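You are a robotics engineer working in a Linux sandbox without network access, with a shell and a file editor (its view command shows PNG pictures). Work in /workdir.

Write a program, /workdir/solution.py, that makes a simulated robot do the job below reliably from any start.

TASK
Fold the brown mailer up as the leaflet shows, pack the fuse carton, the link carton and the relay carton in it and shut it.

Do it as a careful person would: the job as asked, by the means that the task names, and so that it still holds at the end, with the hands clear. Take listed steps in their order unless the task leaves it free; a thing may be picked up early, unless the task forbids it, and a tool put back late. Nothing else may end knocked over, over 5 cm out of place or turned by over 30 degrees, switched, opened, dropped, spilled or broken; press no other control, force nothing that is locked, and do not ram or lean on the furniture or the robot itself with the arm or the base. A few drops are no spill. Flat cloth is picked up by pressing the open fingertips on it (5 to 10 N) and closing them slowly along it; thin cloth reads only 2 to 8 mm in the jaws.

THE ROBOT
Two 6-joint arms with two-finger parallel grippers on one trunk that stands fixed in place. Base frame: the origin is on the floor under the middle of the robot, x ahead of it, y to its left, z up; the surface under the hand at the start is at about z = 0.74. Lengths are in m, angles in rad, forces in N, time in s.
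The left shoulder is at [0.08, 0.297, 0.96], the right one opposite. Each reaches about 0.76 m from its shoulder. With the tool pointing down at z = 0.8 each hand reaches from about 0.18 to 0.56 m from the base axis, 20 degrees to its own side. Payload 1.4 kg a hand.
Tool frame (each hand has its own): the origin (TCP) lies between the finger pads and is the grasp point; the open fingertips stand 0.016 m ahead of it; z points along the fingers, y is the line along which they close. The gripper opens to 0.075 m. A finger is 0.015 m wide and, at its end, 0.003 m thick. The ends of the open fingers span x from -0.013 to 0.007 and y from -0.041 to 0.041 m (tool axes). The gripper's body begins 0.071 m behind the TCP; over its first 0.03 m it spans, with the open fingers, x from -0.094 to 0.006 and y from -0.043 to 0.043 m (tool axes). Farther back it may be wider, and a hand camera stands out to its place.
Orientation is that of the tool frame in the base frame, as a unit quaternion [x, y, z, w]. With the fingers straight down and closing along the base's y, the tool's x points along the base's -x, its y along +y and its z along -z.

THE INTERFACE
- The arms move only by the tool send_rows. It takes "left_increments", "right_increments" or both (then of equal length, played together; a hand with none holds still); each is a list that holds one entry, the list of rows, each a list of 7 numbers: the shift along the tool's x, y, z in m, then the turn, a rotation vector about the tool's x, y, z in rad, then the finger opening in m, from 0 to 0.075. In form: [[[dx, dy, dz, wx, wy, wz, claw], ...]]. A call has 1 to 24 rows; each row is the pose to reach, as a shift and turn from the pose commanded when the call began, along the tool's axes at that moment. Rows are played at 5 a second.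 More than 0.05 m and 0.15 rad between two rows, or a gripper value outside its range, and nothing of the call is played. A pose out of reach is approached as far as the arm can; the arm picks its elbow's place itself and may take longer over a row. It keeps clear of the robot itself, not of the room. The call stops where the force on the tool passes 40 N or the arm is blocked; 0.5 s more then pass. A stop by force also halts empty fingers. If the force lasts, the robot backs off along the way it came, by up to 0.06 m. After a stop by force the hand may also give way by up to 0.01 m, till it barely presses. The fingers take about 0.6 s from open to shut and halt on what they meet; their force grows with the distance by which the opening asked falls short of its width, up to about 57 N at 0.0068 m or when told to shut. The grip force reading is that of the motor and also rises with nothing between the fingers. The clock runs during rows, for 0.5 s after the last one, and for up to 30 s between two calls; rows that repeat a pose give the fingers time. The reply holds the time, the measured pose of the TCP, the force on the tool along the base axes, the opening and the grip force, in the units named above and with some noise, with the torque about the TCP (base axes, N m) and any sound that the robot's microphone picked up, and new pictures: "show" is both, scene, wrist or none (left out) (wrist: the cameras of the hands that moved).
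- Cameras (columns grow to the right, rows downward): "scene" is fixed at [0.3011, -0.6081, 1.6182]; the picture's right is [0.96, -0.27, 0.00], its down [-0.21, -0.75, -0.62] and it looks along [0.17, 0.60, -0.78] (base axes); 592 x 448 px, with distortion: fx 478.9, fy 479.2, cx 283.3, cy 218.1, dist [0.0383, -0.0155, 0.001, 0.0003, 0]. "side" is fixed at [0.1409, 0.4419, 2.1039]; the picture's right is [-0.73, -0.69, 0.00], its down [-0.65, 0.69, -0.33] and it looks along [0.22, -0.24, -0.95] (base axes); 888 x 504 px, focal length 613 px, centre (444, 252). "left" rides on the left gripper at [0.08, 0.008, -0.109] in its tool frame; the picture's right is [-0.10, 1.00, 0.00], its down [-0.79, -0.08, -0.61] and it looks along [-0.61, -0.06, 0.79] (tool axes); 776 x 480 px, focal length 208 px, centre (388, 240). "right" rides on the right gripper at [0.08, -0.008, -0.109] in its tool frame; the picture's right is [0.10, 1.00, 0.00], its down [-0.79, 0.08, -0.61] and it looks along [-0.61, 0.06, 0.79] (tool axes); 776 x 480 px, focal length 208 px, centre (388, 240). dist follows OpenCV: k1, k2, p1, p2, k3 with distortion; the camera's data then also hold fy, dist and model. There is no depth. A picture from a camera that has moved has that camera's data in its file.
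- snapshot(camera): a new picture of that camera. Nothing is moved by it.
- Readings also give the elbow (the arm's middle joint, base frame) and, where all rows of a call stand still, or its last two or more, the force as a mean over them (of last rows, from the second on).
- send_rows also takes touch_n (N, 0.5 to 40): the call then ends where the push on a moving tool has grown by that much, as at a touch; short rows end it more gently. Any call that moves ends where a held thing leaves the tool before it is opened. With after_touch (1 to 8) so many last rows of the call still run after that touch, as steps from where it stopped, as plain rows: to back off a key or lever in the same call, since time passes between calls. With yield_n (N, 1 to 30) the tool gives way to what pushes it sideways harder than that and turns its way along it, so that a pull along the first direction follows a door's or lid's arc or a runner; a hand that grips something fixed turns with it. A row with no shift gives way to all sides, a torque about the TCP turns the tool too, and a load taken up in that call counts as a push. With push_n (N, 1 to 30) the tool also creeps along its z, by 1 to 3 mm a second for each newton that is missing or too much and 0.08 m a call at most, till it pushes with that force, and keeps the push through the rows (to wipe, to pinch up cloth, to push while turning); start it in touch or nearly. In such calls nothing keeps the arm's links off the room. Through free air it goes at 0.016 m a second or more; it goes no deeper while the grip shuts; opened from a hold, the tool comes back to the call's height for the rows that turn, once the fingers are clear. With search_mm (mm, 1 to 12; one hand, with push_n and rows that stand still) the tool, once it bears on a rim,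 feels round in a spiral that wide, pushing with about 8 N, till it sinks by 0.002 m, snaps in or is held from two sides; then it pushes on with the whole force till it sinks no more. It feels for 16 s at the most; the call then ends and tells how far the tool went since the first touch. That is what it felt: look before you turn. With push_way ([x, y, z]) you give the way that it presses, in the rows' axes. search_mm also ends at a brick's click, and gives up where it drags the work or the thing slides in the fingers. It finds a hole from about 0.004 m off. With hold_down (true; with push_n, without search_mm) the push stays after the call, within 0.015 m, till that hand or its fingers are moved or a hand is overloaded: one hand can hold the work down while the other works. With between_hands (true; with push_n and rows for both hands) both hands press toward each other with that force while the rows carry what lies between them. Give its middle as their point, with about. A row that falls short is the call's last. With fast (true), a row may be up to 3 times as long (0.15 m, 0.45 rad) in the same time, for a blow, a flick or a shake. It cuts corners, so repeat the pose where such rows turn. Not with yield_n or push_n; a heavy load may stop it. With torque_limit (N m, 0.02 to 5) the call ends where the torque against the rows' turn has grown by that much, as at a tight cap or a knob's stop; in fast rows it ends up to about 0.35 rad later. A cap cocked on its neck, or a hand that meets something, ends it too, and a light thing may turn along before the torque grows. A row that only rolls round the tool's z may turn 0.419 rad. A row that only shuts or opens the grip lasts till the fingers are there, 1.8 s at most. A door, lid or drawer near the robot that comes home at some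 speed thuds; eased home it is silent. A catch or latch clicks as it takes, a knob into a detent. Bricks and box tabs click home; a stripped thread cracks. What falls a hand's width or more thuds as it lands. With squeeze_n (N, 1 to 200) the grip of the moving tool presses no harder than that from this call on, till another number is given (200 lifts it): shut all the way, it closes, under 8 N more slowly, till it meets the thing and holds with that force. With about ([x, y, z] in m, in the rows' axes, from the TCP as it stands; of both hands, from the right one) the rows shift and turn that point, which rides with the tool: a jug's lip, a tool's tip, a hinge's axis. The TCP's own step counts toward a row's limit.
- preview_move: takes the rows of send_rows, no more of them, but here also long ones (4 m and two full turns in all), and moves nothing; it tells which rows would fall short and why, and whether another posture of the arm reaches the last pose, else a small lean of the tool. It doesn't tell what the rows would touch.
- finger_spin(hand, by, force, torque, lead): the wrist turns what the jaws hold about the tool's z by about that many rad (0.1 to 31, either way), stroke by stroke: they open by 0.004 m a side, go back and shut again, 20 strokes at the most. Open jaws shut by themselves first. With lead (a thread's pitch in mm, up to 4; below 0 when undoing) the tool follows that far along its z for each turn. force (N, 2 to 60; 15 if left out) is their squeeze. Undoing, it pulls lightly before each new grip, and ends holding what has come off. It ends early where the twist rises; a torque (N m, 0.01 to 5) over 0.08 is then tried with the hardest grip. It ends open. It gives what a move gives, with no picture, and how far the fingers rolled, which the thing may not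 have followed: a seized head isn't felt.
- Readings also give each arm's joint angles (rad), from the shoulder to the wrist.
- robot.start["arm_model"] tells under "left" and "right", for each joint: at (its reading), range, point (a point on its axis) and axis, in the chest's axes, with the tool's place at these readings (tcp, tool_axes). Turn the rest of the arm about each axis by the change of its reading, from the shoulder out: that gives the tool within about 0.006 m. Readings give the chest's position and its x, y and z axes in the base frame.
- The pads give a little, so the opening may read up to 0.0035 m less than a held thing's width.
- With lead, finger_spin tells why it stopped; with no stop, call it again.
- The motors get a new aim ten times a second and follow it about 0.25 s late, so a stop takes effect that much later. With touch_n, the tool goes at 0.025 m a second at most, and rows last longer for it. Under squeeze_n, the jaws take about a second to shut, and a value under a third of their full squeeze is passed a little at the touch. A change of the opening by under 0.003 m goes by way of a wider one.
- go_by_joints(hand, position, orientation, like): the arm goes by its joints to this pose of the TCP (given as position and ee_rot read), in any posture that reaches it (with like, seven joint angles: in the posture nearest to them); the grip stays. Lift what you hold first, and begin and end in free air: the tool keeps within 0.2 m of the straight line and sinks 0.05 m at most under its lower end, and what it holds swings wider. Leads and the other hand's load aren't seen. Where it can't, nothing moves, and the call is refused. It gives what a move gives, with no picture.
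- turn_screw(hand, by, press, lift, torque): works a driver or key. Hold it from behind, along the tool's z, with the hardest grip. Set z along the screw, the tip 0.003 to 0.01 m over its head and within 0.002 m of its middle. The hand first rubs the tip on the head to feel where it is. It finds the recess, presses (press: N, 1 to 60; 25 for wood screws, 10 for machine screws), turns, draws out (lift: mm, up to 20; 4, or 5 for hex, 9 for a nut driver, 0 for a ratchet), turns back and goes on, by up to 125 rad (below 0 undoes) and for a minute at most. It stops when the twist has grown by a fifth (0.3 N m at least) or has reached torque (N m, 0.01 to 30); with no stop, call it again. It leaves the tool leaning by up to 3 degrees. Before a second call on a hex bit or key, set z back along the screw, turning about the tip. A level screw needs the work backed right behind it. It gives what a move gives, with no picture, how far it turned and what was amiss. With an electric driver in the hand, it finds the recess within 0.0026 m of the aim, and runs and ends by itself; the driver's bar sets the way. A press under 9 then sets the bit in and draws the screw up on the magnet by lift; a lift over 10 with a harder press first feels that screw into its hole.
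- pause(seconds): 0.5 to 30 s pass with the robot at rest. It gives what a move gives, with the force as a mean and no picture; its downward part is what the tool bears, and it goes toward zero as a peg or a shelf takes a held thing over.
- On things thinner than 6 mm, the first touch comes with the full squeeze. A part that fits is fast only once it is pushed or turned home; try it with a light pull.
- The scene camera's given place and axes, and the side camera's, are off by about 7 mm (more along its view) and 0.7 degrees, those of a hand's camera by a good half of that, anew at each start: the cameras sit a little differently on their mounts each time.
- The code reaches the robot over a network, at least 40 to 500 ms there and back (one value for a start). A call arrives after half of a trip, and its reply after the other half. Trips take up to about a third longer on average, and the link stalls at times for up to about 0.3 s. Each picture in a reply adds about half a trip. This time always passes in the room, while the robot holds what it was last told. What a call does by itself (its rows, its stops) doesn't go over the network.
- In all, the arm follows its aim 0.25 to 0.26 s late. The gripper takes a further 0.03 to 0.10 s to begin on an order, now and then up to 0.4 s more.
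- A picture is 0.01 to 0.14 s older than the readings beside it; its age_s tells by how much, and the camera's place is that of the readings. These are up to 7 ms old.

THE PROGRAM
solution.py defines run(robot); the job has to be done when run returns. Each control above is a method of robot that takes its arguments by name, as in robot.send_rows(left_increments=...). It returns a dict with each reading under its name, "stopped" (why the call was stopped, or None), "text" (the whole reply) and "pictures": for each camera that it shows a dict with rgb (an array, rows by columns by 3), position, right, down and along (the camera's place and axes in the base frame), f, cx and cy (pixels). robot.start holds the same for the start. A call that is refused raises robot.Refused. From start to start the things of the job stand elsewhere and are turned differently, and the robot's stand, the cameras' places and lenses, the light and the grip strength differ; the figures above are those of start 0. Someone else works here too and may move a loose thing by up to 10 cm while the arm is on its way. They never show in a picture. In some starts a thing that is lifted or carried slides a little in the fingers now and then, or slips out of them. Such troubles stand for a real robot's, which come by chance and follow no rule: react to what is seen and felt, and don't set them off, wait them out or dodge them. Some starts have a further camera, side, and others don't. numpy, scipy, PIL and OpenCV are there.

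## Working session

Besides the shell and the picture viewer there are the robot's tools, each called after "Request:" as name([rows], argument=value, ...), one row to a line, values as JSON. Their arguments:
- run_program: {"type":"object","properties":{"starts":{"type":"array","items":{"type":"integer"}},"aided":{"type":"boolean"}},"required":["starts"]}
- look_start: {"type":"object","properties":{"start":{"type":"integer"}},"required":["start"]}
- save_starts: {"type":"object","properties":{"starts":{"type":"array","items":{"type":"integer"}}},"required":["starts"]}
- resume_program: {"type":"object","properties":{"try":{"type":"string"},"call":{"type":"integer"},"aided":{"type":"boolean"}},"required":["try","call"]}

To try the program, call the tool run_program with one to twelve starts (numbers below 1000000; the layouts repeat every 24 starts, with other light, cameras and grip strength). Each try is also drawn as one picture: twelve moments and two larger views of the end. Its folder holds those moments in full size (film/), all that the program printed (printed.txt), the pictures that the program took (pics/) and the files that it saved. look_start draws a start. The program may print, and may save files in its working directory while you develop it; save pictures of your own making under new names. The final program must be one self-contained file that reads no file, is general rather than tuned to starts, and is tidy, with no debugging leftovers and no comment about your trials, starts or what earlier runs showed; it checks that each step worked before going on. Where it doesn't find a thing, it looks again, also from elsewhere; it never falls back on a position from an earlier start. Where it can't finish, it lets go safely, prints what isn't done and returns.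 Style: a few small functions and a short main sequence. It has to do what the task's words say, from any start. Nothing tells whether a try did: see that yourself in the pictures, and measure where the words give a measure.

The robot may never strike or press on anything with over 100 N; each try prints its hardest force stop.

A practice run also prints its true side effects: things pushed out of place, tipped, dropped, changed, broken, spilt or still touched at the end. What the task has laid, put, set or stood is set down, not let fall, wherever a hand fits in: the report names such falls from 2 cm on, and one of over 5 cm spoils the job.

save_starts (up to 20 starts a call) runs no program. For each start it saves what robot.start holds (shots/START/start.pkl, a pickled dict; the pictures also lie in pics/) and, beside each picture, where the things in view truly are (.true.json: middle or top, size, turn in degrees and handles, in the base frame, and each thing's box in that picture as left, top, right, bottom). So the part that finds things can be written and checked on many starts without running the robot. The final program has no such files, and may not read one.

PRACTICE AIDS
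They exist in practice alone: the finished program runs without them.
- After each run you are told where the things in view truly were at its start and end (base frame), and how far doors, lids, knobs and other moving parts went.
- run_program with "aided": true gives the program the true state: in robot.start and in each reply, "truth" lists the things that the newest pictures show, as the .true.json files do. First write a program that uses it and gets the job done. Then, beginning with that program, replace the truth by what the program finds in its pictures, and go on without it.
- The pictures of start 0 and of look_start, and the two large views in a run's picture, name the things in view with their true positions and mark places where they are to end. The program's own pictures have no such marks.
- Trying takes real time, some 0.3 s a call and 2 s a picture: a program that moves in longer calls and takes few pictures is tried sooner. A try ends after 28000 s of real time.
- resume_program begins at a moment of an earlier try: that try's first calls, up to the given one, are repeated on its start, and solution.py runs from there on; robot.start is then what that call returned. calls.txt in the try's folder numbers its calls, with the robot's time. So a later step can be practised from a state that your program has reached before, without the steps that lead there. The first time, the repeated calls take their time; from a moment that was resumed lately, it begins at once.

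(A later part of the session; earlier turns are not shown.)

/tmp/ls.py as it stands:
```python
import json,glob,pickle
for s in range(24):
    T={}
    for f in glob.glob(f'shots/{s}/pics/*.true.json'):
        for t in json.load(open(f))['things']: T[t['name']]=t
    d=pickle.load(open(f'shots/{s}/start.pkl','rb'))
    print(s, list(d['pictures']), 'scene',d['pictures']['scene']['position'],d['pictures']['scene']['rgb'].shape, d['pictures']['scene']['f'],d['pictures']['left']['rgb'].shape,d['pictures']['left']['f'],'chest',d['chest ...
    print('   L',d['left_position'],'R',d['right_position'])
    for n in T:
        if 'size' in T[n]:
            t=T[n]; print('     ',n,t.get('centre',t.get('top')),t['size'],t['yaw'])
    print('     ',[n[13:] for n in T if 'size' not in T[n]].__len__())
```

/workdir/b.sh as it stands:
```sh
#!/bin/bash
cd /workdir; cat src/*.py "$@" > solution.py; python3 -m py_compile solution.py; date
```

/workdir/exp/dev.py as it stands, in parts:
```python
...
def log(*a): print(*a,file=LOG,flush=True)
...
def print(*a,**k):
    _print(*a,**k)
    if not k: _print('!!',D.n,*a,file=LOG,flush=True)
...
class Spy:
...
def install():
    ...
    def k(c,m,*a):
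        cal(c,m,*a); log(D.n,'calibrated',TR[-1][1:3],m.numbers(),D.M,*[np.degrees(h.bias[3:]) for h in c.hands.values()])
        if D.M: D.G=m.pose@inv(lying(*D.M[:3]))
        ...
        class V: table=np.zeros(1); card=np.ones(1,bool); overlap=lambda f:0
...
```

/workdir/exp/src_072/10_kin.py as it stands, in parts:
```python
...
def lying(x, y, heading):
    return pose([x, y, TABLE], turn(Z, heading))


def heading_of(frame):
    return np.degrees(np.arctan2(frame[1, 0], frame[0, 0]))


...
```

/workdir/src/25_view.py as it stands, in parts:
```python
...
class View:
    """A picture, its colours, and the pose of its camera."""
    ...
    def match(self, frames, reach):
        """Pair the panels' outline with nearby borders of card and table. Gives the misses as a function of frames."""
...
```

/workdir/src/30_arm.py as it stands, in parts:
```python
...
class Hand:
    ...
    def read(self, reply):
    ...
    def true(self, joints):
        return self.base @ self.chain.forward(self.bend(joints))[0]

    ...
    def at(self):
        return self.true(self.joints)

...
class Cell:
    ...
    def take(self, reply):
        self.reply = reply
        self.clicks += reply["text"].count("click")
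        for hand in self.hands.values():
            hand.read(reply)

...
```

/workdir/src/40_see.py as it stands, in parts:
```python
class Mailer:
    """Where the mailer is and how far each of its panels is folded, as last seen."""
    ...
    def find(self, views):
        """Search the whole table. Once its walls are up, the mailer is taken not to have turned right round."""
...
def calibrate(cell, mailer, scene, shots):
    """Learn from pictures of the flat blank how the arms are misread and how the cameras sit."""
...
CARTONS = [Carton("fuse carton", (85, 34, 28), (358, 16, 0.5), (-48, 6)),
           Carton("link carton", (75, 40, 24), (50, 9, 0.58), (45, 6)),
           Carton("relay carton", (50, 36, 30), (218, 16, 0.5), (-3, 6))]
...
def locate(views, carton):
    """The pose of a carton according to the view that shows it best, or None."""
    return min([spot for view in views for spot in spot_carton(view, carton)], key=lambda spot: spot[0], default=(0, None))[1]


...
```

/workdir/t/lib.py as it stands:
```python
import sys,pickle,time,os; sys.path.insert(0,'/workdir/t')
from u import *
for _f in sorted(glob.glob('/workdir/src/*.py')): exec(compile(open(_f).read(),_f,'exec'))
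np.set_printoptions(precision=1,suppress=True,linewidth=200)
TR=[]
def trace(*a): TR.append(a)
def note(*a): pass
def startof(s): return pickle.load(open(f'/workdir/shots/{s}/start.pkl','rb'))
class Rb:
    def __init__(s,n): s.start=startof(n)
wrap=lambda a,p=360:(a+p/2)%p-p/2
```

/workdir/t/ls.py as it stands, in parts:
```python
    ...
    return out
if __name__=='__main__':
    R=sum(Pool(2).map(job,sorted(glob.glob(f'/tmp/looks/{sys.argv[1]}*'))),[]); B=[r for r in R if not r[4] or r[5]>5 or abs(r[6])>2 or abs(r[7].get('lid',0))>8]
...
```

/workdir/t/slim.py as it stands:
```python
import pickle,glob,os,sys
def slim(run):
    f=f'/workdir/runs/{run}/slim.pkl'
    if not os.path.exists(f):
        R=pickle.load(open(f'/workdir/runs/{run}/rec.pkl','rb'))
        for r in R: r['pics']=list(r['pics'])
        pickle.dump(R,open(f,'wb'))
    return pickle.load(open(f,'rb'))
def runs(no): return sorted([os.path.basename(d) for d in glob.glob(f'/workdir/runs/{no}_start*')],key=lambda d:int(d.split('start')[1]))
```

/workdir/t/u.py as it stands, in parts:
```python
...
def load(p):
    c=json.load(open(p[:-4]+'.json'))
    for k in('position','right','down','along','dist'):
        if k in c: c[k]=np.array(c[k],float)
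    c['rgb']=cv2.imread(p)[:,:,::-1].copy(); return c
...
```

```bash
cd /workdir && python3 -W ignore t/ls.py 069_start39 shut; python3 -W ignore t/ls.py 072 shut; cat t/lk.py
```

```text
14 0
40 17
072_start50 579 shut -1 90 1 1 -1 {'lid': 52, 'front': 0, 'back': 0, 'tuck': -40}
072_start51 604 shut -1 0 1 3 0 {'lid': 32, 'front': -1, 'back': -1, 'tuck': -30}
072_start51 604 shut -1 90 1 3 0 {'lid': 32, 'front': -1, 'back': -1, 'tuck': -30}
072_start52 590 shut -1 0 1 2 -1 {'lid': 41, 'front': -1, 'back': -1, 'tuck': -38}
072_start52 590 shut -1 90 1 2 -1 {'lid': 41, 'front': -1, 'back': -1, 'tuck': -38}
072_start52 596 shut -1 0 1 2 0 {'lid': 41, 'front': -1, 'back': -1, 'tuck': -38}
072_start52 596 shut -1 90 1 2 0 {'lid': 41, 'front': -1, 'back': -1, 'tuck': -38}
072_start52 602 shut -1 0 1 2 0 {'lid': 41, 'front': -1, 'back': -1, 'tuck': -38}
072_start52 602 shut -1 90 1 2 0 {'lid': 41, 'front': -1, 'back': -1, 'tuck': -38}
072_start53 604 shut -1 0 1 1 0 {'lid': 34, 'front': 0, 'back': -1, 'tuck': -29}
072_start53 604 shut -1 90 1 1 0 {'lid': 34, 'front': 0, 'back': -1, 'tuck': -29}
072_start56 594 shut -1 0 1 1 0 {'lid': 32, 'front': 0, 'back': -1, 'tuck': -29}
072_start56 594 shut -1 90 1 1 0 {'lid': 32, 'front': 0, 'back': -1, 'tuck': -29}
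072_start58 614 shut -1 0 1 1 1 {'lid': 31, 'front': 1, 'back': 0, 'tuck': -29}
072_start58 614 shut -1 90 1 1 1 {'lid': 34, 'front': 1, 'back': 0, 'tuck': -29}
072_start59 569 shut -1 0 1 1 0 {'lid': 32, 'front': 0, 'back': -1, 'tuck': -29}
072_start59 569 shut -1 90 1 1 0 {'lid': 31, 'front': 0, 'back': -1, 'tuck': -29}
exec(open('/workdir/t/lib.py').read())
nm=lambda n:n if isinstance(n,str) else n[0].replace(' ear','E')+'LR'[n[1]>0]
def looks(pat='*'): return [l for f in sorted(glob.glob(f'/tmp/looks/{pat}.pkl')) for l in pickle.load(open(f,'rb'))]
def vs(l): return [View(*v) for v in l['views'].values()]
def frames_of(P,A): return P@np.array([f for n,f in panel_frames(A).items() if n])
def draw(l,fr=None,cover=True,size=(330,250)):
    out=[]; fr=frames_of(l['P'],l['A']) if fr is None else fr
    for (p,_),v in zip(l['views'].values(),vs(l)):
        s=v.silhouette(fr); im=np.ascontiguousarray(p['rgb'][...,::-1]).copy(); c=np.uint8(np.dstack([128+127*v.cover]*3))
        ys,xs=np.nonzero(s); cx,cy=(xs.min()+xs.max())//2,(ys.min()+ys.max())//2; r=max(np.ptp(xs)/size[0],np.ptp(ys)/size[1])*.65
        for i in([im,c] if cover else [im]):
            Mx=np.array([[1/(2*r),0,size[0]/2-cx/(2*r)],[0,1/(2*r),size[1]/2-cy/(2*r)]]); i=cv2.warpAffine(i,Mx,size)
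            cv2.drawContours(i,cv2.findContours(cv2.warpAffine(s,Mx,size),cv2.RETR_LIST,cv2.CHAIN_APPROX_NONE)[0],-1,(0,0,255),1); cv2.putText(i,f"{l['run'][:3]} {l['n']}",(2,12),0,.45,(0,255,255),1); out.append(i)
    return out
```

```bash
cd /workdir && cat t/replay.py t/mk2.py t/lib.py; ls runs | tail -30; ls shots | head -50 | tr '\n' ' '; df -h /workdir /tmp | cat
```

```text
# rebuild states.pkl of a run by feeding its recorded replies to the same solution (dev only)
import sys,pickle,os,shutil
run_=sys.argv[1]; no=int(run_.split('start')[1]); d=f'/tmp/rp_start{no}'; os.makedirs(d,exist_ok=True); os.chdir(d)
REC0=pickle.load(open(f'/workdir/runs/{run_}/rec.pkl','rb'))
class Rp:
    class Refused(Exception): pass
    def __init__(s): s.start=pickle.load(open(f'/workdir/shots/{no}/start.pkl','rb')); s.i=0
    def __getattr__(s,name):
        def call(**k):
            if any(norm(v[0][0][3:6])>.15 or norm(v[0][0][:3])>.05 for a,v in k.items() if 'increm' in a): raise s.Refused('row 1')
            if s.i>=len(REC0) or REC0[s.i]['call']!=name: raise SystemExit(f'diverged {s.i} of {len(REC0)}')
            r=REC0[s.i]; s.i+=1; D.A.update(r['A']); D.M=r['M']; D.K.update(r['K']); return dict(r['r'],pictures=r['pics'])
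        return call
exec(open('/workdir/exp/solution_072.py').read().replace(",'berth')",")").replace("pickle.dump(REC,open('rec.pkl','wb')); ",""))
try: run(Rp())
finally: shutil.copy('states.pkl',f'/workdir/runs/{run_}/states.pkl')
# extracts all looks of a run: /tmp/looks/RUN_S.pkl
exec(open('/workdir/t/lib.py').read())
import re
from slim import runs
os.makedirs('/tmp/looks',exist_ok=True)
for run in runs(sys.argv[1]):
    R=pickle.load(open(f'/workdir/runs/{run}/rec.pkl','rb')); S=pickle.load(open(f'/workdir/runs/{run}/states.pkl','rb'))
    class r0: start=S['start']
    cell=Cell(r0); out=[]; stage=''; prev=''
    for l in open(f'/workdir/runs/{run}/log.txt'):
        if ' == ' in l: stage=' '.join(l.split()[2:-1]); prev=''
        if m:=re.match(r'\d+ \d+s (\w+)',l): prev=m[1]
        if l.startswith('!!'): prev='!!'
        if m:=re.match(r'(\d+)    look',l):
            n=int(m[1]); s=S[n-1]
            for h in cell.hands.values(): vars(h).update(s['h'][h.name])
            eyes={'scene':s['scene'],**{h.name:h.at@h.mount for h in cell.hands.values()}}
            views={}; i=n-1
            while R[i]['call']=='snapshot':
                for c,p in R[i]['pics'].items(): views[c]=(p,eyes[c])
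                i-=1
            r=R[n-1]; out.append(dict(run=run[9:]+'  ',n=n,stage=stage,prev=prev,views=dict(list(views.items())[::-1]),before=s['m'],after=S[n]['m'],P=s['d']['G']@lying(*r['M'][:3]) if r['M'] else S[n]['m']['pose'],A=r['A'] or S[n]['m']['angles'],hands={h.name:(h.at,h.opening) for h in cell.hands.values()}))
    pickle.dump(out,open(f'/tmp/looks/{run}.pkl','wb')); print(run,len(out),end='; ')
import sys,pickle,time,os; sys.path.insert(0,'/workdir/t')
from u import *
for _f in sorted(glob.glob('/workdir/src/*.py')): exec(compile(open(_f).read(),_f,'exec'))
np.set_printoptions(precision=1,suppress=True,linewidth=200)
TR=[]
def trace(*a): TR.append(a)
def note(*a): pass
def startof(s): return pickle.load(open(f'/workdir/shots/{s}/start.pkl','rb'))
class Rb:
    def __init__(s,n): s.start=startof(n)
wrap=lambda a,p=360:(a+p/2)%p-p/2
066_start34
066_start35
067_start4
068_start4
069_start36
069_start37
069_start38
069_start39
069_start40
069_start41
069_start42
069_start43
069_start44
069_start45
069_start46
069_start47
070_start4
071_start4
072_start48
072_start49
072_start50
072_start51
072_start52
072_start53
072_start54
072_start55
072_start56
072_start57
072_start58
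072_start59
0 1 10 11 12 13 14 15 16 17 18 19 2 20 21 22 23 3 4 48 49 5 50 51 52 53 54 55 56 57 58 59 6 7 8 9 Filesystem      Size  Used Avail Use% Mounted on
/dev/vda        252G   25G   58G  30% /
/dev/vda        252G   25G   58G  30% /
```

```bash
cd /workdir && cat > t/lc.py <<'EOF'
# offline test of locate() and calibrate on recorded runs
exec(open('/workdir/t/lib.py').read())
import re
from slim import runs
from multiprocessing import Pool
def job(run):
    R=pickle.load(open(f'/workdir/runs/{run}/rec.pkl','rb')); S=pickle.load(open(f'/workdir/runs/{run}/states.pkl','rb'))
    class r0: start=S['start']
    cell=Cell(r0); out=[]
    for l in open(f'/workdir/runs/{run}/log.txt'):
        if m:=re.match(r'(\d+)    locate (\w+) +(\d+) (\(.*?\)) (.*)',l):
            n=int(m[1]); s=S[n-1]; c=[k for k in CARTONS if k.name.startswith(m[2])][0]; k=eval(m[4])
            for h in cell.hands.values(): vars(h).update(s['h'][h.name])
            eyes={'scene':s['scene'],**{h.name:h.at@h.mount for h in cell.hands.values()}}; V=[]; i=n-1
            while R[i]['call']=='snapshot':
                V+=[View(p,eyes[a]) for a,p in R[i]['pics'].items()]; i-=1
            p=locate(V,c); P=s['d']['G']@lying(k[0],k[1],k[3]); e=None if p is None else np.r_[(p-P)[:2,3],wrap(heading_of(p)-heading_of(P),180)].round()
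            out.append((run,n,c.name[:4],len(V),e,m[5]))
    # calibration
    cell=Cell(r0); m=Mailer(cell); m.pose=lying(400,0,-90); shots=[]; V=[]; scene=None
    N=int(next(l for l in open(f'/workdir/runs/{run}/log.txt') if 'calibrated' in l).split()[0])
    for r in R[N-57:N]:
        if r['call']!='snapshot': cell.take(r['r']); continue
        (a,p),=r['pics'].items(); eyes={'scene':cell.scene,**{h.name:h.at@h.mount for h in cell.hands.values()}}; v=View(p,eyes[a])
        if len(V)<3: V.append(v)
        elif a=='scene': scene=v
        else: h=getattr(cell,a); shots.append((v,h,h.joints))
    mv=np.mean(scene.table[V[0].card]); m.find(V); calibrate(cell,m,scene,shots)
    old=S[N]['h']; d=[]
    for h in cell.hands.values():
        new=[inv(m.pose)@h.true(q) for v,g,q in shots if g is h]; vars(h).update(old[h.name]); o=[inv(S[N]['m']['pose'])@h.true(q) for v,g,q in shots if g is h]
        d.append(max(norm(a[:3,3]-b[:3,3]) for a,b in zip(new,o)))
    print(run,'moved',round(mv,4),TR[-1][1:3],'diff',np.round(d,1),flush=True)
    return out
if __name__=='__main__':
    O=sum(Pool(2).map(job,list(runs(sys.argv[1]))),[]); E=np.array([o[4] for o in O if o[4] is not None and o[3]==2]); print(len(O),np.sqrt((E**2).mean(0)),abs(E).max(0))
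    for o in O:
        if o[4] is None or abs(o[4]).max()>(4 if o[3]==2 else 14): print(*o)
EOF
python3 -W ignore t/lc.py 072
```

```text
072_start48 moved 0.0 (3283, np.float64(0.32)) diff [0.  0.1]
072_start50 moved 0.0 (2980, np.float64(0.3)) diff [0.1 0. ]
072_start49 moved 0.0 (3645, np.float64(0.32)) diff [0. 0.]
072_start51 moved 0.0 (3316, np.float64(0.3)) diff [0. 0.]
072_start52 moved 0.0 (3813, np.float64(0.31)) diff [0. 0.]
072_start54 moved 0.0 (3785, np.float64(0.33)) diff [0.1 0.2]
072_start55 moved 0.0 (3473, np.float64(0.26)) diff [0.1 0. ]
072_start53 moved 0.0 (3402, np.float64(0.3)) diff [0. 0.]
072_start56 moved 0.0 (3701, np.float64(0.26)) diff [0.6 0.1]
072_start58 moved 0.0 (3438, np.float64(0.29)) diff [0.  0.1]
072_start57 moved 0.0 (3273, np.float64(0.3)) diff [0.1 0. ]
072_start59 moved 0.0 (3488, np.float64(0.33)) diff [0.  0.9]
232 [3.1 1.7 0.7] [10.  3.  1.]
072_start49 66 fuse 2 [ 5. -3.  1.] [ 5. -3.  1.]
072_start51 66 fuse 2 [ 5. -1. -0.] [ 5. -1. -1.]
072_start51 98 link 3 [  2.  10. -33.] [  2.  10. -33.]
072_start51 102 rela 2 [ 7.  1. -1.] [ 7.  1. -1.]
072_start51 399 fuse 2 [10. -2. -1.] [10. -2. -1.]
072_start51 423 link 3 [  5.   7. -42.] [  5.   7. -42.]
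072_start51 428 link 3 [  5.   7. -42.] [  5.   7. -42.]
072_start51 482 rela 2 [ 9.  1. -1.] [ 9.  1. -1.]
072_start52 84 link 2 [6. 3. 1.] [6. 3. 1.]
072_start53 104 fuse 3 [ 4. -6. 32.] [ 4. -6. 32.]
072_start53 122 fuse 3 [  4. -10.  29.] [  4. -10.  29.]
072_start53 417 fuse 3 None None
072_start53 482 rela 2 [ 5. -1. -0.] [ 5. -1.  0.]
072_start55 470 rela 3 None None
072_start56 439 link 2 [5. 3. 1.] [5. 4. 1.]
072_start56 463 rela 3 None None
072_start57 80 rela 3 [ 1. -5. 16.] [ 1. -5. 16.]
072_start57 98 rela 3 [ 1. -5. 16.] [ 1. -5. 15.]
072_start57 434 rela 3 None None
072_start58 84 link 2 [6. 2. 1.] [6. 2. 1.]
072_start58 108 link 2 [6. 0. 0.] [5. 1. 0.]
072_start58 464 link 2 [5. 3. 0.] [5. 3. 0.]
```

```bash
cd /workdir && grep -h "held thing" runs/072_start5*/log.txt | cut -c1-150 | head -20; python3 - <<'EOF'
import pickle,numpy as np
for s in (50,52,55,57):
    R=pickle.load(open(f'/workdir/runs/072_start{s}/rec.pkl','rb'))
    for i,r in enumerate(R):
        if r['r']['stopped'] and 'held' in r['r']['stopped'] and i>480:
            for q in R[i-1:i+2]:
                x=q['r']
                if 'left_ft_force' in x: print(s,q['n'],q['call'],x['left_ft_force'],x['right_ft_force'],x['right_position'],(x['stopped'] or '')[:50])
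EOF
```

```text
  # 331 {'stopped in row 12 (left hand)': 'the held thing left the tool; the commanded pose is now the measured one'} stopped in row 12 (left hand): t
  # 379 {'heard': 'click, click', 'stopped in row 12 (right hand)': 'the held thing left the tool; the commanded pose is now the measured one'} stoppe
  # 565 {'stopped in row 5 (left hand)': 'the held thing left the tool; the commanded pose is now the measured one'} stopped in row 5 (left hand): the
  # 333 {'stopped in row 4 (left hand)': 'the held thing left the tool; the commanded pose is now the measured one'} stopped in row 4 (left hand): the
  # 334 {'stopped in row 2 (left hand)': 'the held thing left the tool; the commanded pose is now the measured one'} stopped in row 2 (left hand): the
  # 375 {'heard': 'click, click', 'stopped in row 12 (right hand)': 'the held thing left the tool; the commanded pose is now the measured one'} stoppe
  # 320 {'stopped in row 7 (right hand)': 'the held thing left the tool; the commanded pose is now the measured one'} stopped in row 7 (right hand): t
  # 323 {'stopped in row 4 (right hand)': 'the held thing left the tool; the commanded pose is now the measured one'} stopped in row 4 (right hand): t
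  # 324 {'stopped in row 2 (right hand)': 'the held thing left the tool; the commanded pose is now the measured one'} stopped in row 2 (right hand): t
  # 393 {'stopped in row 10 (left hand)': 'the held thing left the tool; the commanded pose is now the measured one'} stopped in row 10 (left hand): t
!! 393 pack: stopped in row 10 (left hand): the held thing left the tool; the commanded pose is now the measured one
  # 576 {'stopped in row 4 (left hand)': 'the held thing left the tool; the commanded pose is now the measured one'} stopped in row 4 (left hand): the
  # 338 {'stopped in row 4 (left hand)': 'the held thing left the tool; the commanded pose is now the measured one'} stopped in row 4 (left hand): the
  # 339 {'stopped in row 2 (left hand)': 'the held thing left the tool; the commanded pose is now the measured one'} stopped in row 2 (left hand): the
  # 340 {'stopped in row 1 (left hand)': 'the held thing left the tool; the commanded pose is now the measured one'} stopped in row 1 (left hand): the
  # 345 {'stopped in row 7 (left hand)': 'the held thing left the tool; the commanded pose is now the measured one'} stopped in row 7 (left hand): the
  # 352 {'stopped in row 7 (left hand)': 'the held thing left the tool; the commanded pose is now the measured one'} stopped in row 7 (left hand): the
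  # 359 {'stopped in row 7 (left hand)': 'the held thing left the tool; the commanded pose is now the measured one'} stopped in row 7 (left hand): the
  # 584 {'stopped in row 1 (left hand)': 'the held thing left the tool; the commanded pose is now the measured one'} stopped in row 1 (left hand): the
  # 387 {'stopped in row 12 (left hand)': 'the held thing left the tool; the commanded pose is now the measured one'} stopped in row 12 (left hand): t
50 564 send_rows [-4.6, 0.3, 3.9] [-0.6, -2.3, 16.7] [0.4214, -0.1075, 0.8089] 
50 565 send_rows [-3.2, 1.2, 0.1] [-0.8, -1.5, 3.0] [0.4237, -0.1052, 0.8138] stopped in row 5 (left hand): the held thing left 
50 566 send_rows [1.3, -1.4, 0.7] [-1.7, -0.5, 2.5] [0.4237, -0.1052, 0.8136] 
52 575 send_rows [-4.1, 2.0, 2.9] [-0.4, -2.2, 16.9] [0.4244, -0.1116, 0.8122] 
52 576 send_rows [2.1, -1.2, 1.3] [-0.6, 0.2, 2.2] [0.4275, -0.1085, 0.8186] stopped in row 4 (left hand): the held thing left 
52 577 send_rows [1.6, -1.0, -0.3] [-1.3, -0.6, 3.0] [0.4272, -0.1091, 0.8173] 
55 583 send_rows [-5.0, 1.9, 3.8] [0.0, -1.0, 16.9] [0.4226, -0.1063, 0.8166] 
55 584 send_rows [-2.0, 1.2, 0.5] [-0.9, -0.8, 1.8] [0.4256, -0.1043, 0.8225] stopped in row 1 (left hand): the held thing left 
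55 585 send_rows [-2.6, 0.4, 0.8] [-0.9, -1.1, 3.7] [0.4256, -0.1044, 0.8218] 
57 547 send_rows [-6.3, 2.5, 2.3] [-1.1, -3.0, 19.7] [0.434, -0.1173, 0.8094] 
57 548 send_rows [-4.7, 2.4, 1.2] [0.2, -0.4, 0.3] [0.4368, -0.1148, 0.8152] stopped in row 2 (left hand): the held thing left 
57 549 send_rows [0.4, -0.6, 1.2] [-1.5, -0.4, 2.9] [0.4365, -0.1152, 0.814] 
```

```bash
cd /workdir && for r in runs/069_start* runs/072_start*; do awk '/== face_robot/{f=1} /== fold_ear/{if(f){f=0}} f' $r/log.txt | tail -n +2 | grep -o "([0-9]*, [-0-9]*, [-0-9]*, [-0-9.]*)\|!!.*" | tr '\n' ' '; grep -A3 -m1 "== fold_ear" $r/log.txt | grep -o "([0-9]*, [-0-9]*, [-0-9]*, [-0-9.]*)" | tr '\n' ' '; awk '/== fold_wing/{f=1} f' $r/log.txt | grep -o "([0-9]*, [-0-9]*, [-0-9]*, [-0-9.]*)" | sed -n '1p;$p' | tr '\n' ' '; echo; done; cat t/tb.py t/end.py
```

```text
(430, 3, -91, 0) (428, 1, -90, 0) (415, 4, -85, 0) 
(426, -6, -90, 0) (431, -5, -88, 0) (423, 1, -84, 0) 
(391, -28, -178, 0) (417, 4, -91, 0) (421, 1, -92, 0) (414, 11, -90, 0) 
(410, -6, 180, 0) (430, 3, -90, 0) (431, 0, -89, 0) (454, -3, -104, 0) 
(409, -42, -179, 0) (420, 6, -90, 0) (424, 2, -91, 0) (419, 6, -90, 0) 
(410, 51, 1, 0) (427, 4, -89, 0) 

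(418, 57, -1, 0) (425, 2, -89, 0) (423, 2, -90, 1) (414, 7, -86, 0) 
(420, 2, -89, 0) (425, 2, -89, 0) (426, 3, -88, 0) 
(419, -54, 180, 0) (431, 1, -91, 0) (431, -1, -91, 1) (423, 7, -87, 0) 

(412, -53, -178, 0) (417, -3, -90, 0) (416, -4, -90, 0) (406, 3, -85, 0) 
(423, -1, -91, 0) 
(410, 51, -1, 0) (422, -6, -90, 0) (428, -5, -88, 1) (422, 158, -39, 0) 
(409, 60, -1, 0) (423, 4, -90, 0) (426, 3, -91, 0) (427, 8, -89, 0) 
(397, 46, 0, 0) (422, 5, -89, 0) (426, 3, -90, 0) (422, 7, -90, 0) 
(409, -54, -180, 0) (429, 0, -91, 0) (430, -3, -92, 1) (429, 2, -90, 0) 
(410, 60, 0, 0) (429, 0, -89, 0) (432, -1, -88, 0) (425, 7, -86, 0) 
(397, -14, 176, 0) (414, -8, -90, 0) 
(430, 4, -89, 0) (428, 6, -89, 1) (431, 15, -92, 0) 
(401, -24, -179, 0) (421, -6, -90, 0) (426, -4, -91, 2) (424, 0, -90, 0) 
(411, -53, 179, 0) (426, -3, -91, 0) (434, -3, -90, 2) (437, 9, -93, 0) 
(405, 30, 0, 0) (419, 3, -89, 0) (421, 5, -89, 1) (421, 9, -89, 0) 
(415, -55, -179, 0) (426, 2, -90, 0) (424, 1, -91, 1) (421, 8, -88, 0) 
exec(open('/workdir/t/lib.py').read())
import re
from slim import slim,runs
for no in sys.argv[1].split(','):
  for run in runs(no):
    R=slim(run); L=open(f'/workdir/runs/{run}/log.txt').read().splitlines(); o=None; out=[]
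    for l in L:
        if m:=re.match(r'\d+ == roll_side (-?1)',l): sd=int(m[1]); o=[f'{run[1:3]} {run[9:]} {"LR"[sd>0]}{len(out)+1}']; out.append(o); n0=int(l.split()[0])
        if (m:=re.match(r'(\d+) \d+s (astride 190|steep|home|slid|eased|pressed) [lr] e\[(.*?)\] F\[(.*?)\] g(\S+)',l)) and o and len(o)<8 and '== pack' not in ''.join(L[:L.index(l)]):
            n=int(m[1]); A=R[n-1]['A']; ck=sum(r['r']['text'].count('click') for r in R[n0:n]); n0=n
            o.append(f"{A['rim',sd]:.0f}/{A['inner',sd]:3.0f}"+(f" g{float(m[5]):2.0f} z{m[4].split()[2]:>2}" if m[2] in('home','slid') else '')+('*' if ck else ' '))
    for o in out: print('|'.join(o))
import sys,re,glob
for f in sorted(glob.glob(f'/workdir/runs/{sys.argv[1]}_start*/log.txt'),key=lambda f:int(re.search(r'start(\d+)',f)[1])):
    L=open(f).read().splitlines(); e=[l for l in L if l.startswith('END')]
    if not e: print(f,'no end'); continue
    a=dict(re.findall(r'(\w+)=(-?\d+)',e[0]))
    print(re.search(r'start(\d+)',f)[1],e[0][:28],' '.join(f'{k}={a.get(k)}' for k in 'front back lid tuck wingL wingR rimL rimR'.split()),'BAD',sum('BAD' in l for l in L),'!!',sum(l.startswith('!!') for l in L)-1)
```

```bash
cd /workdir && ./b.sh exp/dev.py && cp -r src exp/src_073 && cp solution.py exp/solution_073.py
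```

```text
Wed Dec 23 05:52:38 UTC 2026
```

Request:
run_program(starts=[60,61,62,63,64,65,66,67,68,69,70,71], aided=true)

```text
start 60: the program ran to its end; ended at 1256 s after 589 calls; force stops 0; side effects: none; picture: runs/074_start60/film.png
truly, at the start (base frame, m): brown mailer middle [0.436, 0.108, 0.741], turned -101.0 degrees; fuse carton middle [0.345, 0.354, 0.754], turned 87.0 degrees; brown mailer inside top [0.44, 0.107, 0.743], turned -101.0 degrees; link carton middle [0.379, -0.37, 0.752], turned 142.0 degrees; relay carton middle [0.463, 0.406, 0.755], turned 71.0 degrees; brown mailer right front ear middle [0.325, 0.001, 0.741], turned to -0.0 degrees (shut 90.0, open 0.0); brown mailer right wall top middle [0.405, -0.059, 0.741], turned to 0.0 degrees (shut 90.0, open 0.0); brown mailer right outer wall middle [0.411, -0.024, 0.741], turned to -0.0 degrees (shut 90.0, open 0.0); brown mailer right inner wall middle [0.398, -0.092, 0.741], turned to 0.0 degrees (shut 90.0, open 0.0); brown mailer left front ear middle [0.372, 0.249, 0.741], turned to -0.0 degrees (shut 90.0, open 0.0); brown mailer front wall middle [0.347, 0.125, 0.741], turned to 0.0 degrees (shut 90.0, open 0.0); brown mailer left outer wall middle [0.461, 0.241, 0.741], turned to -0.0 degrees (shut 90.0, open 0.0); brown mailer left wall top middle [0.467, 0.275, 0.741], turned to 0.0 degrees (shut 90.0, open 0.0); brown mailer right back ear middle [0.5, -0.032, 0.741], turned to 0.0 degrees (shut 90.0, open 0.0); brown mailer left inner wall middle [0.474, 0.309, 0.741], turned to 0.0 degrees (shut 90.0, open 0.0); brown mailer back wall middle [0.525, 0.092, 0.741], turned to -0.0 degrees (shut 90.0, open 0.0)
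truly, at the end (base frame, m): brown mailer middle [0.433, 0.007, 0.741], turned -85.0 degrees; fuse carton middle [0.429, 0.058, 0.757], turned 4.0 degrees; link carton middle [0.443, -0.041, 0.755], turned -174.0 degrees; brown mailer left wall top middle [0.425, 0.106, 0.805], turned to 90.2 degrees (shut 90.0, open 0.0); brown mailer left front ear middle [0.392, 0.103, 0.772], turned to 89.5 degrees (shut 90.0, open 0.0); brown mailer left outer wall middle [0.424, 0.11, 0.773], turned to 89.6 degrees (shut 90.0, open 0.0); brown mailer left inner wall middle [0.425, 0.103, 0.773], turned to 89.1 degrees (shut 90.0, open 0.0); brown mailer left lid wing middle [0.426, 0.095, 0.779], turned to 98.5 degrees (shut 90.0, open 0.0); brown mailer right wall top middle [0.442, -0.093, 0.805], turned to 83.4 degrees (shut 90.0, open 0.0); brown mailer right front ear middle [0.409, -0.096, 0.772], turned to 89.7 degrees (shut 90.0, open 0.0); brown mailer left back ear middle [0.457, 0.109, 0.771], turned to 89.5 degrees (shut 90.0, open 0.0); brown mailer right outer wall middle [0.442, -0.097, 0.773], turned to 89.6 degrees (shut 90.0, open 0.0); brown mailer right inner wall middle [0.442, -0.09, 0.774], turned to 95.9 degrees (shut 90.0, open 0.0); brown mailer right lid wing middle [0.442, -0.082, 0.779], turned to 98.1 degrees (shut 90.0, open 0.0); brown mailer lid middle [0.434, 0.007, 0.802], turned to 91.1 degrees (shut 90.0, open 0.0); brown mailer front wall middle [0.374, 0.001, 0.773], turned to 89.1 degrees (shut 90.0, open 0.0)
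truly, parts that move: brown mailer right front ear turns from 90 (shut) to 0 (open) degrees: -0 at the start, -5.1 to 156.4 on the way, 89.7 at the end; brown mailer right wall top turns from 90 (shut) to 0 (open) degrees: 0 at the start, -0.1 to 90.5 on the way, 83.4 at the end; brown mailer right outer wall turns from 90 (shut) to 0 (open) degrees: -0 at the start, -0.1 to 90.5 on the way, 89.6 at the end; brown mailer right inner wall turns from 90 (shut) to 0 (open) degrees: 0 at the start, -0.1 to 110.6 on the way, 95.9 at the end; brown mailer left front ear turns from 90 (shut) to 0 (open) degrees: -0 at the start, -5.1 to 153.2 on the way, 89.5 at the end; brown mailer front wall turns from 90 (shut) to 0 (open) degrees: 0 at the start, 0 to 138.2 on the way, 89.1 at the end; brown mailer left outer wall turns from 90 (shut) to 0 (open) degrees: -0 at the start, -0 to 90.4 on the way, 89.6 at the end; brown mailer left wall top turns from 90 (shut) to 0 (open) degrees: 0 at the start, 0 to 98.9 on the way, 90.2 at the end
The mailer is folded, packed and shut.

start 61: the program ran to its end; ended at 1223 s after 607 calls; force stops 0; side effects: none; picture: runs/074_start61/film.png
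truly, at the start (base frame, m): brown mailer middle [0.398, 0.113, 0.741], turned -85.0 degrees; fuse carton middle [0.595, 0.364, 0.754], turned -16.0 degrees; brown mailer inside top [0.402, 0.114, 0.743], turned -85.0 degrees; link carton middle [0.633, -0.24, 0.752], turned 17.0 degrees; relay carton middle [0.402, 0.469, 0.755], turned 174.0 degrees; brown mailer left front ear middle [0.298, 0.231, 0.741], turned to -0.0 degrees (shut 90.0, open 0.0); brown mailer left wall top middle [0.384, 0.282, 0.741], turned to 0.0 degrees (shut 90.0, open 0.0); brown mailer left inner wall middle [0.381, 0.317, 0.741], turned to 0.0 degrees (shut 90.0, open 0.0); brown mailer left outer wall middle [0.387, 0.248, 0.741], turned to -0.0 degrees (shut 90.0, open 0.0); brown mailer right front ear middle [0.321, -0.02, 0.741], turned to -0.0 degrees (shut 90.0, open 0.0); brown mailer left back ear middle [0.476, 0.247, 0.741], turned to 0.0 degrees (shut 90.0, open 0.0); brown mailer front wall middle [0.308, 0.105, 0.741], turned to 0.0 degrees (shut 90.0, open 0.0); brown mailer right outer wall middle [0.41, -0.021, 0.741], turned to -0.0 degrees (shut 90.0, open 0.0); brown mailer right wall top middle [0.413, -0.056, 0.741], turned to 0.0 degrees (shut 90.0, open 0.0); brown mailer right inner wall middle [0.416, -0.09, 0.741], turned to 0.0 degrees (shut 90.0, open 0.0); brown mailer back wall middle [0.489, 0.121, 0.741], turned to -0.0 degrees (shut 90.0, open 0.0)
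truly, at the end (base frame, m): brown mailer middle [0.416, 0.011, 0.741], turned -87.0 degrees; fuse carton middle [0.415, 0.06, 0.757], turned 4.0 degrees; brown mailer inside top [0.42, 0.011, 0.743], turned -87.0 degrees; link carton middle [0.42, -0.037, 0.755], turned 3.0 degrees; relay carton middle [0.418, 0.013, 0.758], turned -176.0 degrees; brown mailer left wall top middle [0.41, 0.111, 0.805], turned to 80.4 degrees (shut 90.0, open 0.0); brown mailer left front ear middle [0.377, 0.109, 0.772], turned to 89.5 degrees (shut 90.0, open 0.0); brown mailer left outer wall middle [0.41, 0.114, 0.773], turned to 89.6 degrees (shut 90.0, open 0.0); brown mailer right wall top middle [0.422, -0.089, 0.804], turned to 92.9 degrees (shut 90.0, open 0.0); brown mailer left inner wall middle [0.411, 0.107, 0.775], turned to 98.8 degrees (shut 90.0, open 0.0); brown mailer right front ear middle [0.389, -0.091, 0.772], turned to 89.7 degrees (shut 90.0, open 0.0); brown mailer left lid wing middle [0.411, 0.1, 0.78], turned to 98.1 degrees (shut 90.0, open 0.0); brown mailer left back ear middle [0.442, 0.113, 0.771], turned to 89.5 degrees (shut 90.0, open 0.0); brown mailer right outer wall middle [0.422, -0.092, 0.773], turned to 89.6 degrees (shut 90.0, open 0.0); brown mailer right inner wall middle [0.422, -0.085, 0.773], turned to 86.5 degrees (shut 90.0, open 0.0); brown mailer right lid wing middle [0.422, -0.077, 0.78], turned to 98.1 degrees (shut 90.0, open 0.0)
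truly, parts that move: brown mailer left front ear turns from 90 (shut) to 0 (open) degrees: -0 at the start, -5 to 153.3 on the way, 89.5 at the end; brown mailer left wall top turns from 90 (shut) to 0 (open) degrees: 0 at the start, -0.1 to 92.1 on the way, 80.4 at the end; brown mailer left inner wall turns from 90 (shut) to 0 (open) degrees: 0 at the start, -0.1 to 110.7 on the way, 98.8 at the end; brown mailer left outer wall turns from 90 (shut) to 0 (open) degrees: -0 at the start, -0.2 to 90.6 on the way, 89.6 at the end; brown mailer right front ear turns from 90 (shut) to 0 (open) degrees: -0 at the start, -5 to 154 on the way, 89.7 at the end; brown mailer left back ear turns from 90 (shut) to 0 (open) degrees: 0 at the start, -3 to 144.2 on the way, 89.5 at the end; brown mailer front wall turns from 90 (shut) to 0 (open) degrees: 0 at the start, 0 to 138.1 on the way, 89.6 at the end; brown mailer right outer wall turns from 90 (shut) to 0 (open) degrees: -0 at the start, -0 to 90.5 on the way, 89.6 at the end
The mailer is folded, packed and shut.

start 62: the program ran to its end; ended at 1190 s after 613 calls; force stops 0; side effects: none; picture: runs/074_start62/film.png
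truly, at the start (base frame, m): brown mailer middle [0.501, 0.076, 0.741], turned -140.0 degrees; fuse carton middle [0.525, 0.351, 0.754], turned 120.0 degrees; brown mailer inside top [0.504, 0.073, 0.743], turned -140.0 degrees; link carton middle [0.508, -0.279, 0.752], turned 6.0 degrees; relay carton middle [0.385, 0.35, 0.755], turned 154.0 degrees; brown mailer right inner wall middle [0.344, -0.055, 0.741], turned to 0.0 degrees (shut 90.0, open 0.0); brown mailer right wall top middle [0.371, -0.033, 0.741], turned to -0.0 degrees (shut 90.0, open 0.0); brown mailer right front ear middle [0.347, 0.064, 0.741], turned to -0.0 degrees (shut 90.0, open 0.0); brown mailer right outer wall middle [0.397, -0.011, 0.741], turned to -0.0 degrees (shut 90.0, open 0.0); brown mailer right back ear middle [0.461, -0.074, 0.741], turned to 0.0 degrees (shut 90.0, open 0.0); brown mailer front wall middle [0.444, 0.145, 0.741], turned to 0.0 degrees (shut 90.0, open 0.0); brown mailer right lid wing middle [0.528, -0.137, 0.741], turned to 0.0 degrees (shut 90.0, open 0.0); brown mailer back wall middle [0.559, 0.006, 0.741], turned to -0.0 degrees (shut 90.0, open 0.0); brown mailer left front ear middle [0.542, 0.225, 0.741], turned to -0.0 degrees (shut 90.0, open 0.0); brown mailer lid middle [0.616, -0.063, 0.741], turned to -0.0 degrees (shut 90.0, open 0.0); brown mailer left outer wall middle [0.605, 0.162, 0.741], turned to -0.0 degrees (shut 90.0, open 0.0)
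truly, at the end (base frame, m): brown mailer middle [0.407, 0.007, 0.741], turned -85.0 degrees; fuse carton middle [0.404, 0.059, 0.757], turned -174.0 degrees; brown mailer inside top [0.411, 0.008, 0.743], turned -85.0 degrees; link carton middle [0.415, -0.039, 0.755], turned 7.0 degrees; relay carton middle [0.409, 0.011, 0.758], turned -174.0 degrees; brown mailer left wall top middle [0.398, 0.107, 0.804], turned to 91.2 degrees (shut 90.0, open 0.0); brown mailer left front ear middle [0.365, 0.104, 0.772], turned to 89.5 degrees (shut 90.0, open 0.0); brown mailer left outer wall middle [0.398, 0.11, 0.773], turned to 89.6 degrees (shut 90.0, open 0.0); brown mailer left inner wall middle [0.398, 0.103, 0.773], turned to 88.1 degrees (shut 90.0, open 0.0); brown mailer right wall top middle [0.416, -0.093, 0.804], turned to 91.8 degrees (shut 90.0, open 0.0); brown mailer left lid wing middle [0.4, 0.096, 0.779], turned to 98.4 degrees (shut 90.0, open 0.0); brown mailer right front ear middle [0.383, -0.095, 0.772], turned to 89.6 degrees (shut 90.0, open 0.0); brown mailer left back ear middle [0.43, 0.11, 0.771], turned to 89.5 degrees (shut 90.0, open 0.0); brown mailer right outer wall middle [0.417, -0.096, 0.773], turned to 89.6 degrees (shut 90.0, open 0.0); brown mailer right inner wall middle [0.416, -0.089, 0.773], turned to 87.5 degrees (shut 90.0, open 0.0); brown mailer right lid wing middle [0.416, -0.081, 0.779], turned to 98.0 degrees (shut 90.0, open 0.0)
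truly, parts that move: brown mailer right inner wall turns from 90 (shut) to 0 (open) degrees: 0 at the start, 0 to 110.6 on the way, 87.5 at the end; brown mailer right wall top turns from 90 (shut) to 0 (open) degrees: -0 at the start, -0.1 to 93.1 on the way, 91.8 at the end; brown mailer right front ear turns from 90 (shut) to 0 (open) degrees: -0 at the start, -5.4 to 155.1 on the way, 89.6 at the end; brown mailer right outer wall turns from 90 (shut) to 0 (open) degrees: -0 at the start, -1.5 to 90.5 on the way, 89.6 at the end; brown mailer right back ear turns from 90 (shut) to 0 (open) degrees: 0 at the start, -3 to 146.1 on the way, 89.5 at the end; brown mailer front wall turns from 90 (shut) to 0 (open) degrees: 0 at the start, 0 to 138.4 on the way, 89.2 at the end; brown mailer right lid wing turns from 90 (shut) to 0 (open) degrees: 0 at the start, -0.1 to 164.6 on the way, 98 at the end; brown mailer back wall turns from 90 (shut) to 0 (open) degrees: -0 at the start, -0.1 to 136.6 on the way, 91.2 at the end
The mailer is folded, packed and shut.

start 63: the program ran to its end; ended at 167 s after 161 calls; force stops 0; side effects: none; picture: runs/074_start63/film.png
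truly, at the start (base frame, m): brown mailer middle [0.423, 0.019, 0.741], turned -111.0 degrees; fuse carton middle [0.5, 0.366, 0.754], turned -9.0 degrees; brown mailer inside top [0.426, 0.018, 0.743], turned -111.0 degrees; link carton middle [0.555, -0.35, 0.752], turned -63.0 degrees; relay carton middle [0.373, 0.314, 0.755], turned 166.0 degrees; brown mailer right wall top middle [0.361, -0.139, 0.741], turned to 0.0 degrees (shut 90.0, open 0.0); brown mailer right inner wall middle [0.348, -0.171, 0.741], turned to 0.0 degrees (shut 90.0, open 0.0); brown mailer right outer wall middle [0.373, -0.106, 0.741], turned to -0.0 degrees (shut 90.0, open 0.0); brown mailer right front ear middle [0.294, -0.066, 0.741], turned to -0.0 degrees (shut 90.0, open 0.0); brown mailer right back ear middle [0.46, -0.131, 0.741], turned to 0.0 degrees (shut 90.0, open 0.0); brown mailer front wall middle [0.339, 0.052, 0.741], turned to 0.0 degrees (shut 90.0, open 0.0); brown mailer back wall middle [0.507, -0.014, 0.741], turned to -0.0 degrees (shut 90.0, open 0.0); brown mailer right lid wing middle [0.548, -0.154, 0.741], turned to 0.0 degrees (shut 90.0, open 0.0); brown mailer lid middle [0.59, -0.046, 0.741], turned to -0.0 degrees (shut 90.0, open 0.0); brown mailer left front ear middle [0.386, 0.169, 0.741], turned to -0.0 degrees (shut 90.0, open 0.0); brown mailer left outer wall middle [0.472, 0.145, 0.741], turned to -0.0 degrees (shut 90.0, open 0.0)
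truly, at the end (base frame, m): brown mailer middle [0.423, 0.019, 0.741], turned -111.0 degrees; fuse carton middle [0.539, 0.384, 0.754], turned 1.0 degrees; brown mailer inside top [0.426, 0.018, 0.743], turned -111.0 degrees; link carton middle [0.544, -0.384, 0.752], turned 1.0 degrees; relay carton middle [0.373, 0.314, 0.755], turned 166.0 degrees; brown mailer right inner wall middle [0.348, -0.171, 0.741], turned to 0.0 degrees (shut 90.0, open 0.0); brown mailer left front ear middle [0.386, 0.169, 0.741], turned to -0.0 degrees (shut 90.0, open 0.0); brown mailer right wall top middle [0.361, -0.139, 0.741], turned to 0.0 degrees (shut 90.0, open 0.0); brown mailer left inner wall middle [0.497, 0.21, 0.741], turned to 0.0 degrees (shut 90.0, open 0.0); brown mailer left wall top middle [0.485, 0.178, 0.741], turned to 0.0 degrees (shut 90.0, open 0.0); brown mailer right outer wall middle [0.373, -0.106, 0.741], turned to -0.0 degrees (shut 90.0, open 0.0); brown mailer left outer wall middle [0.472, 0.145, 0.741], turned to -0.0 degrees (shut 90.0, open 0.0); brown mailer right back ear middle [0.46, -0.131, 0.741], turned to 0.0 degrees (shut 90.0, open 0.0); brown mailer right front ear middle [0.294, -0.066, 0.741], turned to -0.0 degrees (shut 90.0, open 0.0); brown mailer front wall middle [0.339, 0.052, 0.741], turned to 0.0 degrees (shut 90.0, open 0.0); brown mailer right lid wing middle [0.548, -0.154, 0.741], turned to 0.0 degrees (shut 90.0, open 0.0)
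truly, parts that move: brown mailer right wall top turns from 90 (shut) to 0 (open) degrees: 0 at the start, 0 to 0 on the way, 0 at the end; brown mailer right inner wall turns from 90 (shut) to 0 (open) degrees: 0 at the start, 0 to 0 on the way, 0 at the end; brown mailer right outer wall turns from 90 (shut) to 0 (open) degrees: -0 at the start, -0 to -0 on the way, -0 at the end; brown mailer right front ear turns from 90 (shut) to 0 (open) degrees: -0 at the start, -0 to -0 on the way, -0 at the end; brown mailer right back ear turns from 90 (shut) to 0 (open) degrees: 0 at the start, 0 to 0 on the way, 0 at the end; brown mailer front wall turns from 90 (shut) to 0 (open) degrees: 0 at the start, 0 to 0 on the way, 0 at the end; brown mailer back wall turns from 90 (shut) to 0 (open) degrees: -0 at the start, -0 to -0 on the way, -0 at the end; brown mailer right lid wing turns from 90 (shut) to 0 (open) degrees: 0 at the start, 0 to 0 on the way, 0 at the end
park: the relay carton is no longer there
park: the relay carton is no longer there
park: the relay carton is no longer there
park: the relay carton is no longer there
Stopped, as park keeps going wrong. Not done: folding the mailer up, packing the cartons, shutting the mailer.

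start 64: the program ran to its end; ended at 1585 s after 735 calls; force stops 0; side effects: none; picture: runs/074_start64/film.png
truly, at the start (base frame, m): brown mailer middle [0.498, 0.042, 0.741], turned -170.0 degrees; fuse carton middle [0.388, 0.233, 0.754], turned 81.0 degrees; brown mailer inside top [0.498, 0.038, 0.743], turned -170.0 degrees; link carton middle [0.457, -0.372, 0.752], turned 45.0 degrees; relay carton middle [0.432, 0.413, 0.755], turned -38.0 degrees; brown mailer right inner wall middle [0.296, 0.008, 0.741], turned to 0.0 degrees (shut 90.0, open 0.0); brown mailer right wall top middle [0.33, 0.014, 0.741], turned to -0.0 degrees (shut 90.0, open 0.0); brown mailer right front ear middle [0.358, 0.109, 0.741], turned to -0.0 degrees (shut 90.0, open 0.0); brown mailer right back ear middle [0.388, -0.067, 0.741], turned to 0.0 degrees (shut 90.0, open 0.0); brown mailer right outer wall middle [0.365, 0.02, 0.741], turned to -0.0 degrees (shut 90.0, open 0.0); brown mailer front wall middle [0.483, 0.131, 0.741], turned to 0.0 degrees (shut 90.0, open 0.0); brown mailer right lid wing middle [0.414, -0.155, 0.741], turned to 0.0 degrees (shut 90.0, open 0.0); brown mailer back wall middle [0.513, -0.047, 0.741], turned to -0.0 degrees (shut 90.0, open 0.0); brown mailer lid middle [0.527, -0.135, 0.741], turned to -0.0 degrees (shut 90.0, open 0.0); brown mailer left front ear middle [0.607, 0.151, 0.741], turned to -0.0 degrees (shut 90.0, open 0.0); brown mailer tuck flap middle [0.542, -0.219, 0.741], turned to -0.0 degrees (shut 90.0, open 0.0)
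truly, at the end (base frame, m): brown mailer middle [0.433, 0.016, 0.741], turned -91.0 degrees; fuse carton middle [0.437, 0.066, 0.757], turned -3.0 degrees; brown mailer inside top [0.437, 0.016, 0.743], turned -91.0 degrees; link carton middle [0.435, -0.034, 0.755], turned 0.0 degrees; relay carton middle [0.434, 0.018, 0.758], turned -1.0 degrees; brown mailer left wall top middle [0.435, 0.116, 0.805], turned to 87.8 degrees (shut 90.0, open 0.0); brown mailer left front ear middle [0.402, 0.116, 0.772], turned to 89.5 degrees (shut 90.0, open 0.0); brown mailer left outer wall middle [0.435, 0.119, 0.773], turned to 89.6 degrees (shut 90.0, open 0.0); brown mailer left inner wall middle [0.435, 0.112, 0.774], turned to 91.5 degrees (shut 90.0, open 0.0); brown mailer left lid wing middle [0.435, 0.105, 0.779], turned to 97.3 degrees (shut 90.0, open 0.0); brown mailer left back ear middle [0.467, 0.115, 0.771], turned to 89.5 degrees (shut 90.0, open 0.0); brown mailer right wall top middle [0.432, -0.085, 0.804], turned to 91.9 degrees (shut 90.0, open 0.0); brown mailer right front ear middle [0.399, -0.084, 0.772], turned to 89.6 degrees (shut 90.0, open 0.0); brown mailer right outer wall middle [0.432, -0.088, 0.773], turned to 89.6 degrees (shut 90.0, open 0.0); brown mailer right inner wall middle [0.432, -0.081, 0.773], turned to 87.4 degrees (shut 90.0, open 0.0); brown mailer right lid wing middle [0.432, -0.073, 0.779], turned to 99.1 degrees (shut 90.0, open 0.0)
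truly, parts that move: brown mailer right inner wall turns from 90 (shut) to 0 (open) degrees: 0 at the start, -0.1 to 111 on the way, 87.4 at the end; brown mailer right wall top turns from 90 (shut) to 0 (open) degrees: -0 at the start, -0.1 to 93 on the way, 91.9 at the end; brown mailer right front ear turns from 90 (shut) to 0 (open) degrees: -0 at the start, -6.5 to 154.8 on the way, 89.6 at the end; brown mailer right back ear turns from 90 (shut) to 0 (open) degrees: 0 at the start, -2.7 to 143.6 on the way, 90 at the end; brown mailer right outer wall turns from 90 (shut) to 0 (open) degrees: -0 at the start, -0.2 to 90.5 on the way, 89.6 at the end; brown mailer front wall turns from 90 (shut) to 0 (open) degrees: 0 at the start, 0 to 139.1 on the way, 89.6 at the end; brown mailer right lid wing turns from 90 (shut) to 0 (open) degrees: 0 at the start, 0 to 167.8 on the way, 99.1 at the end; brown mailer back wall turns from 90 (shut) to 0 (open) degrees: -0 at the start, -0.2 to 136.3 on the way, 91.1 at the end
pack: stopped in row 1 (left hand): the held thing left the tool; the commanded pose is now the measured one
shut: the lid has come up again
shut: the lid has come up again
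The mailer is folded, packed and shut.

start 65: the program ran to its end; ended at 1214 s after 659 calls; force stops 1, the hardest at 46 N; side effects: none; picture: runs/074_start65/film.png
truly, at the start (base frame, m): brown mailer middle [0.487, -0.147, 0.741], turned 5.0 degrees; fuse carton middle [0.501, 0.359, 0.754], turned 173.0 degrees; brown mailer inside top [0.486, -0.143, 0.743], turned 5.0 degrees; link carton middle [0.475, -0.357, 0.752], turned -128.0 degrees; relay carton middle [0.356, 0.346, 0.755], turned -126.0 degrees; brown mailer left wall top middle [0.317, -0.163, 0.741], turned to -0.0 degrees (shut 90.0, open 0.0); brown mailer left inner wall middle [0.283, -0.166, 0.741], turned to -0.0 degrees (shut 90.0, open 0.0); brown mailer left outer wall middle [0.352, -0.159, 0.741], turned to -0.0 degrees (shut 90.0, open 0.0); brown mailer left back ear middle [0.353, -0.07, 0.741], turned to 0.0 degrees (shut 90.0, open 0.0); brown mailer left front ear middle [0.369, -0.247, 0.741], turned to -0.0 degrees (shut 90.0, open 0.0); brown mailer left lid wing middle [0.355, 0.022, 0.741], turned to 0.0 degrees (shut 90.0, open 0.0); brown mailer back wall middle [0.478, -0.057, 0.741], turned to -0.0 degrees (shut 90.0, open 0.0); brown mailer lid middle [0.47, 0.031, 0.741], turned to -0.0 degrees (shut 90.0, open 0.0); brown mailer front wall middle [0.495, -0.237, 0.741], turned to 0.0 degrees (shut 90.0, open 0.0); brown mailer tuck flap middle [0.463, 0.116, 0.741], turned to -0.0 degrees (shut 90.0, open 0.0); brown mailer right back ear middle [0.604, -0.047, 0.741], turned to 0.0 degrees (shut 90.0, open 0.0)
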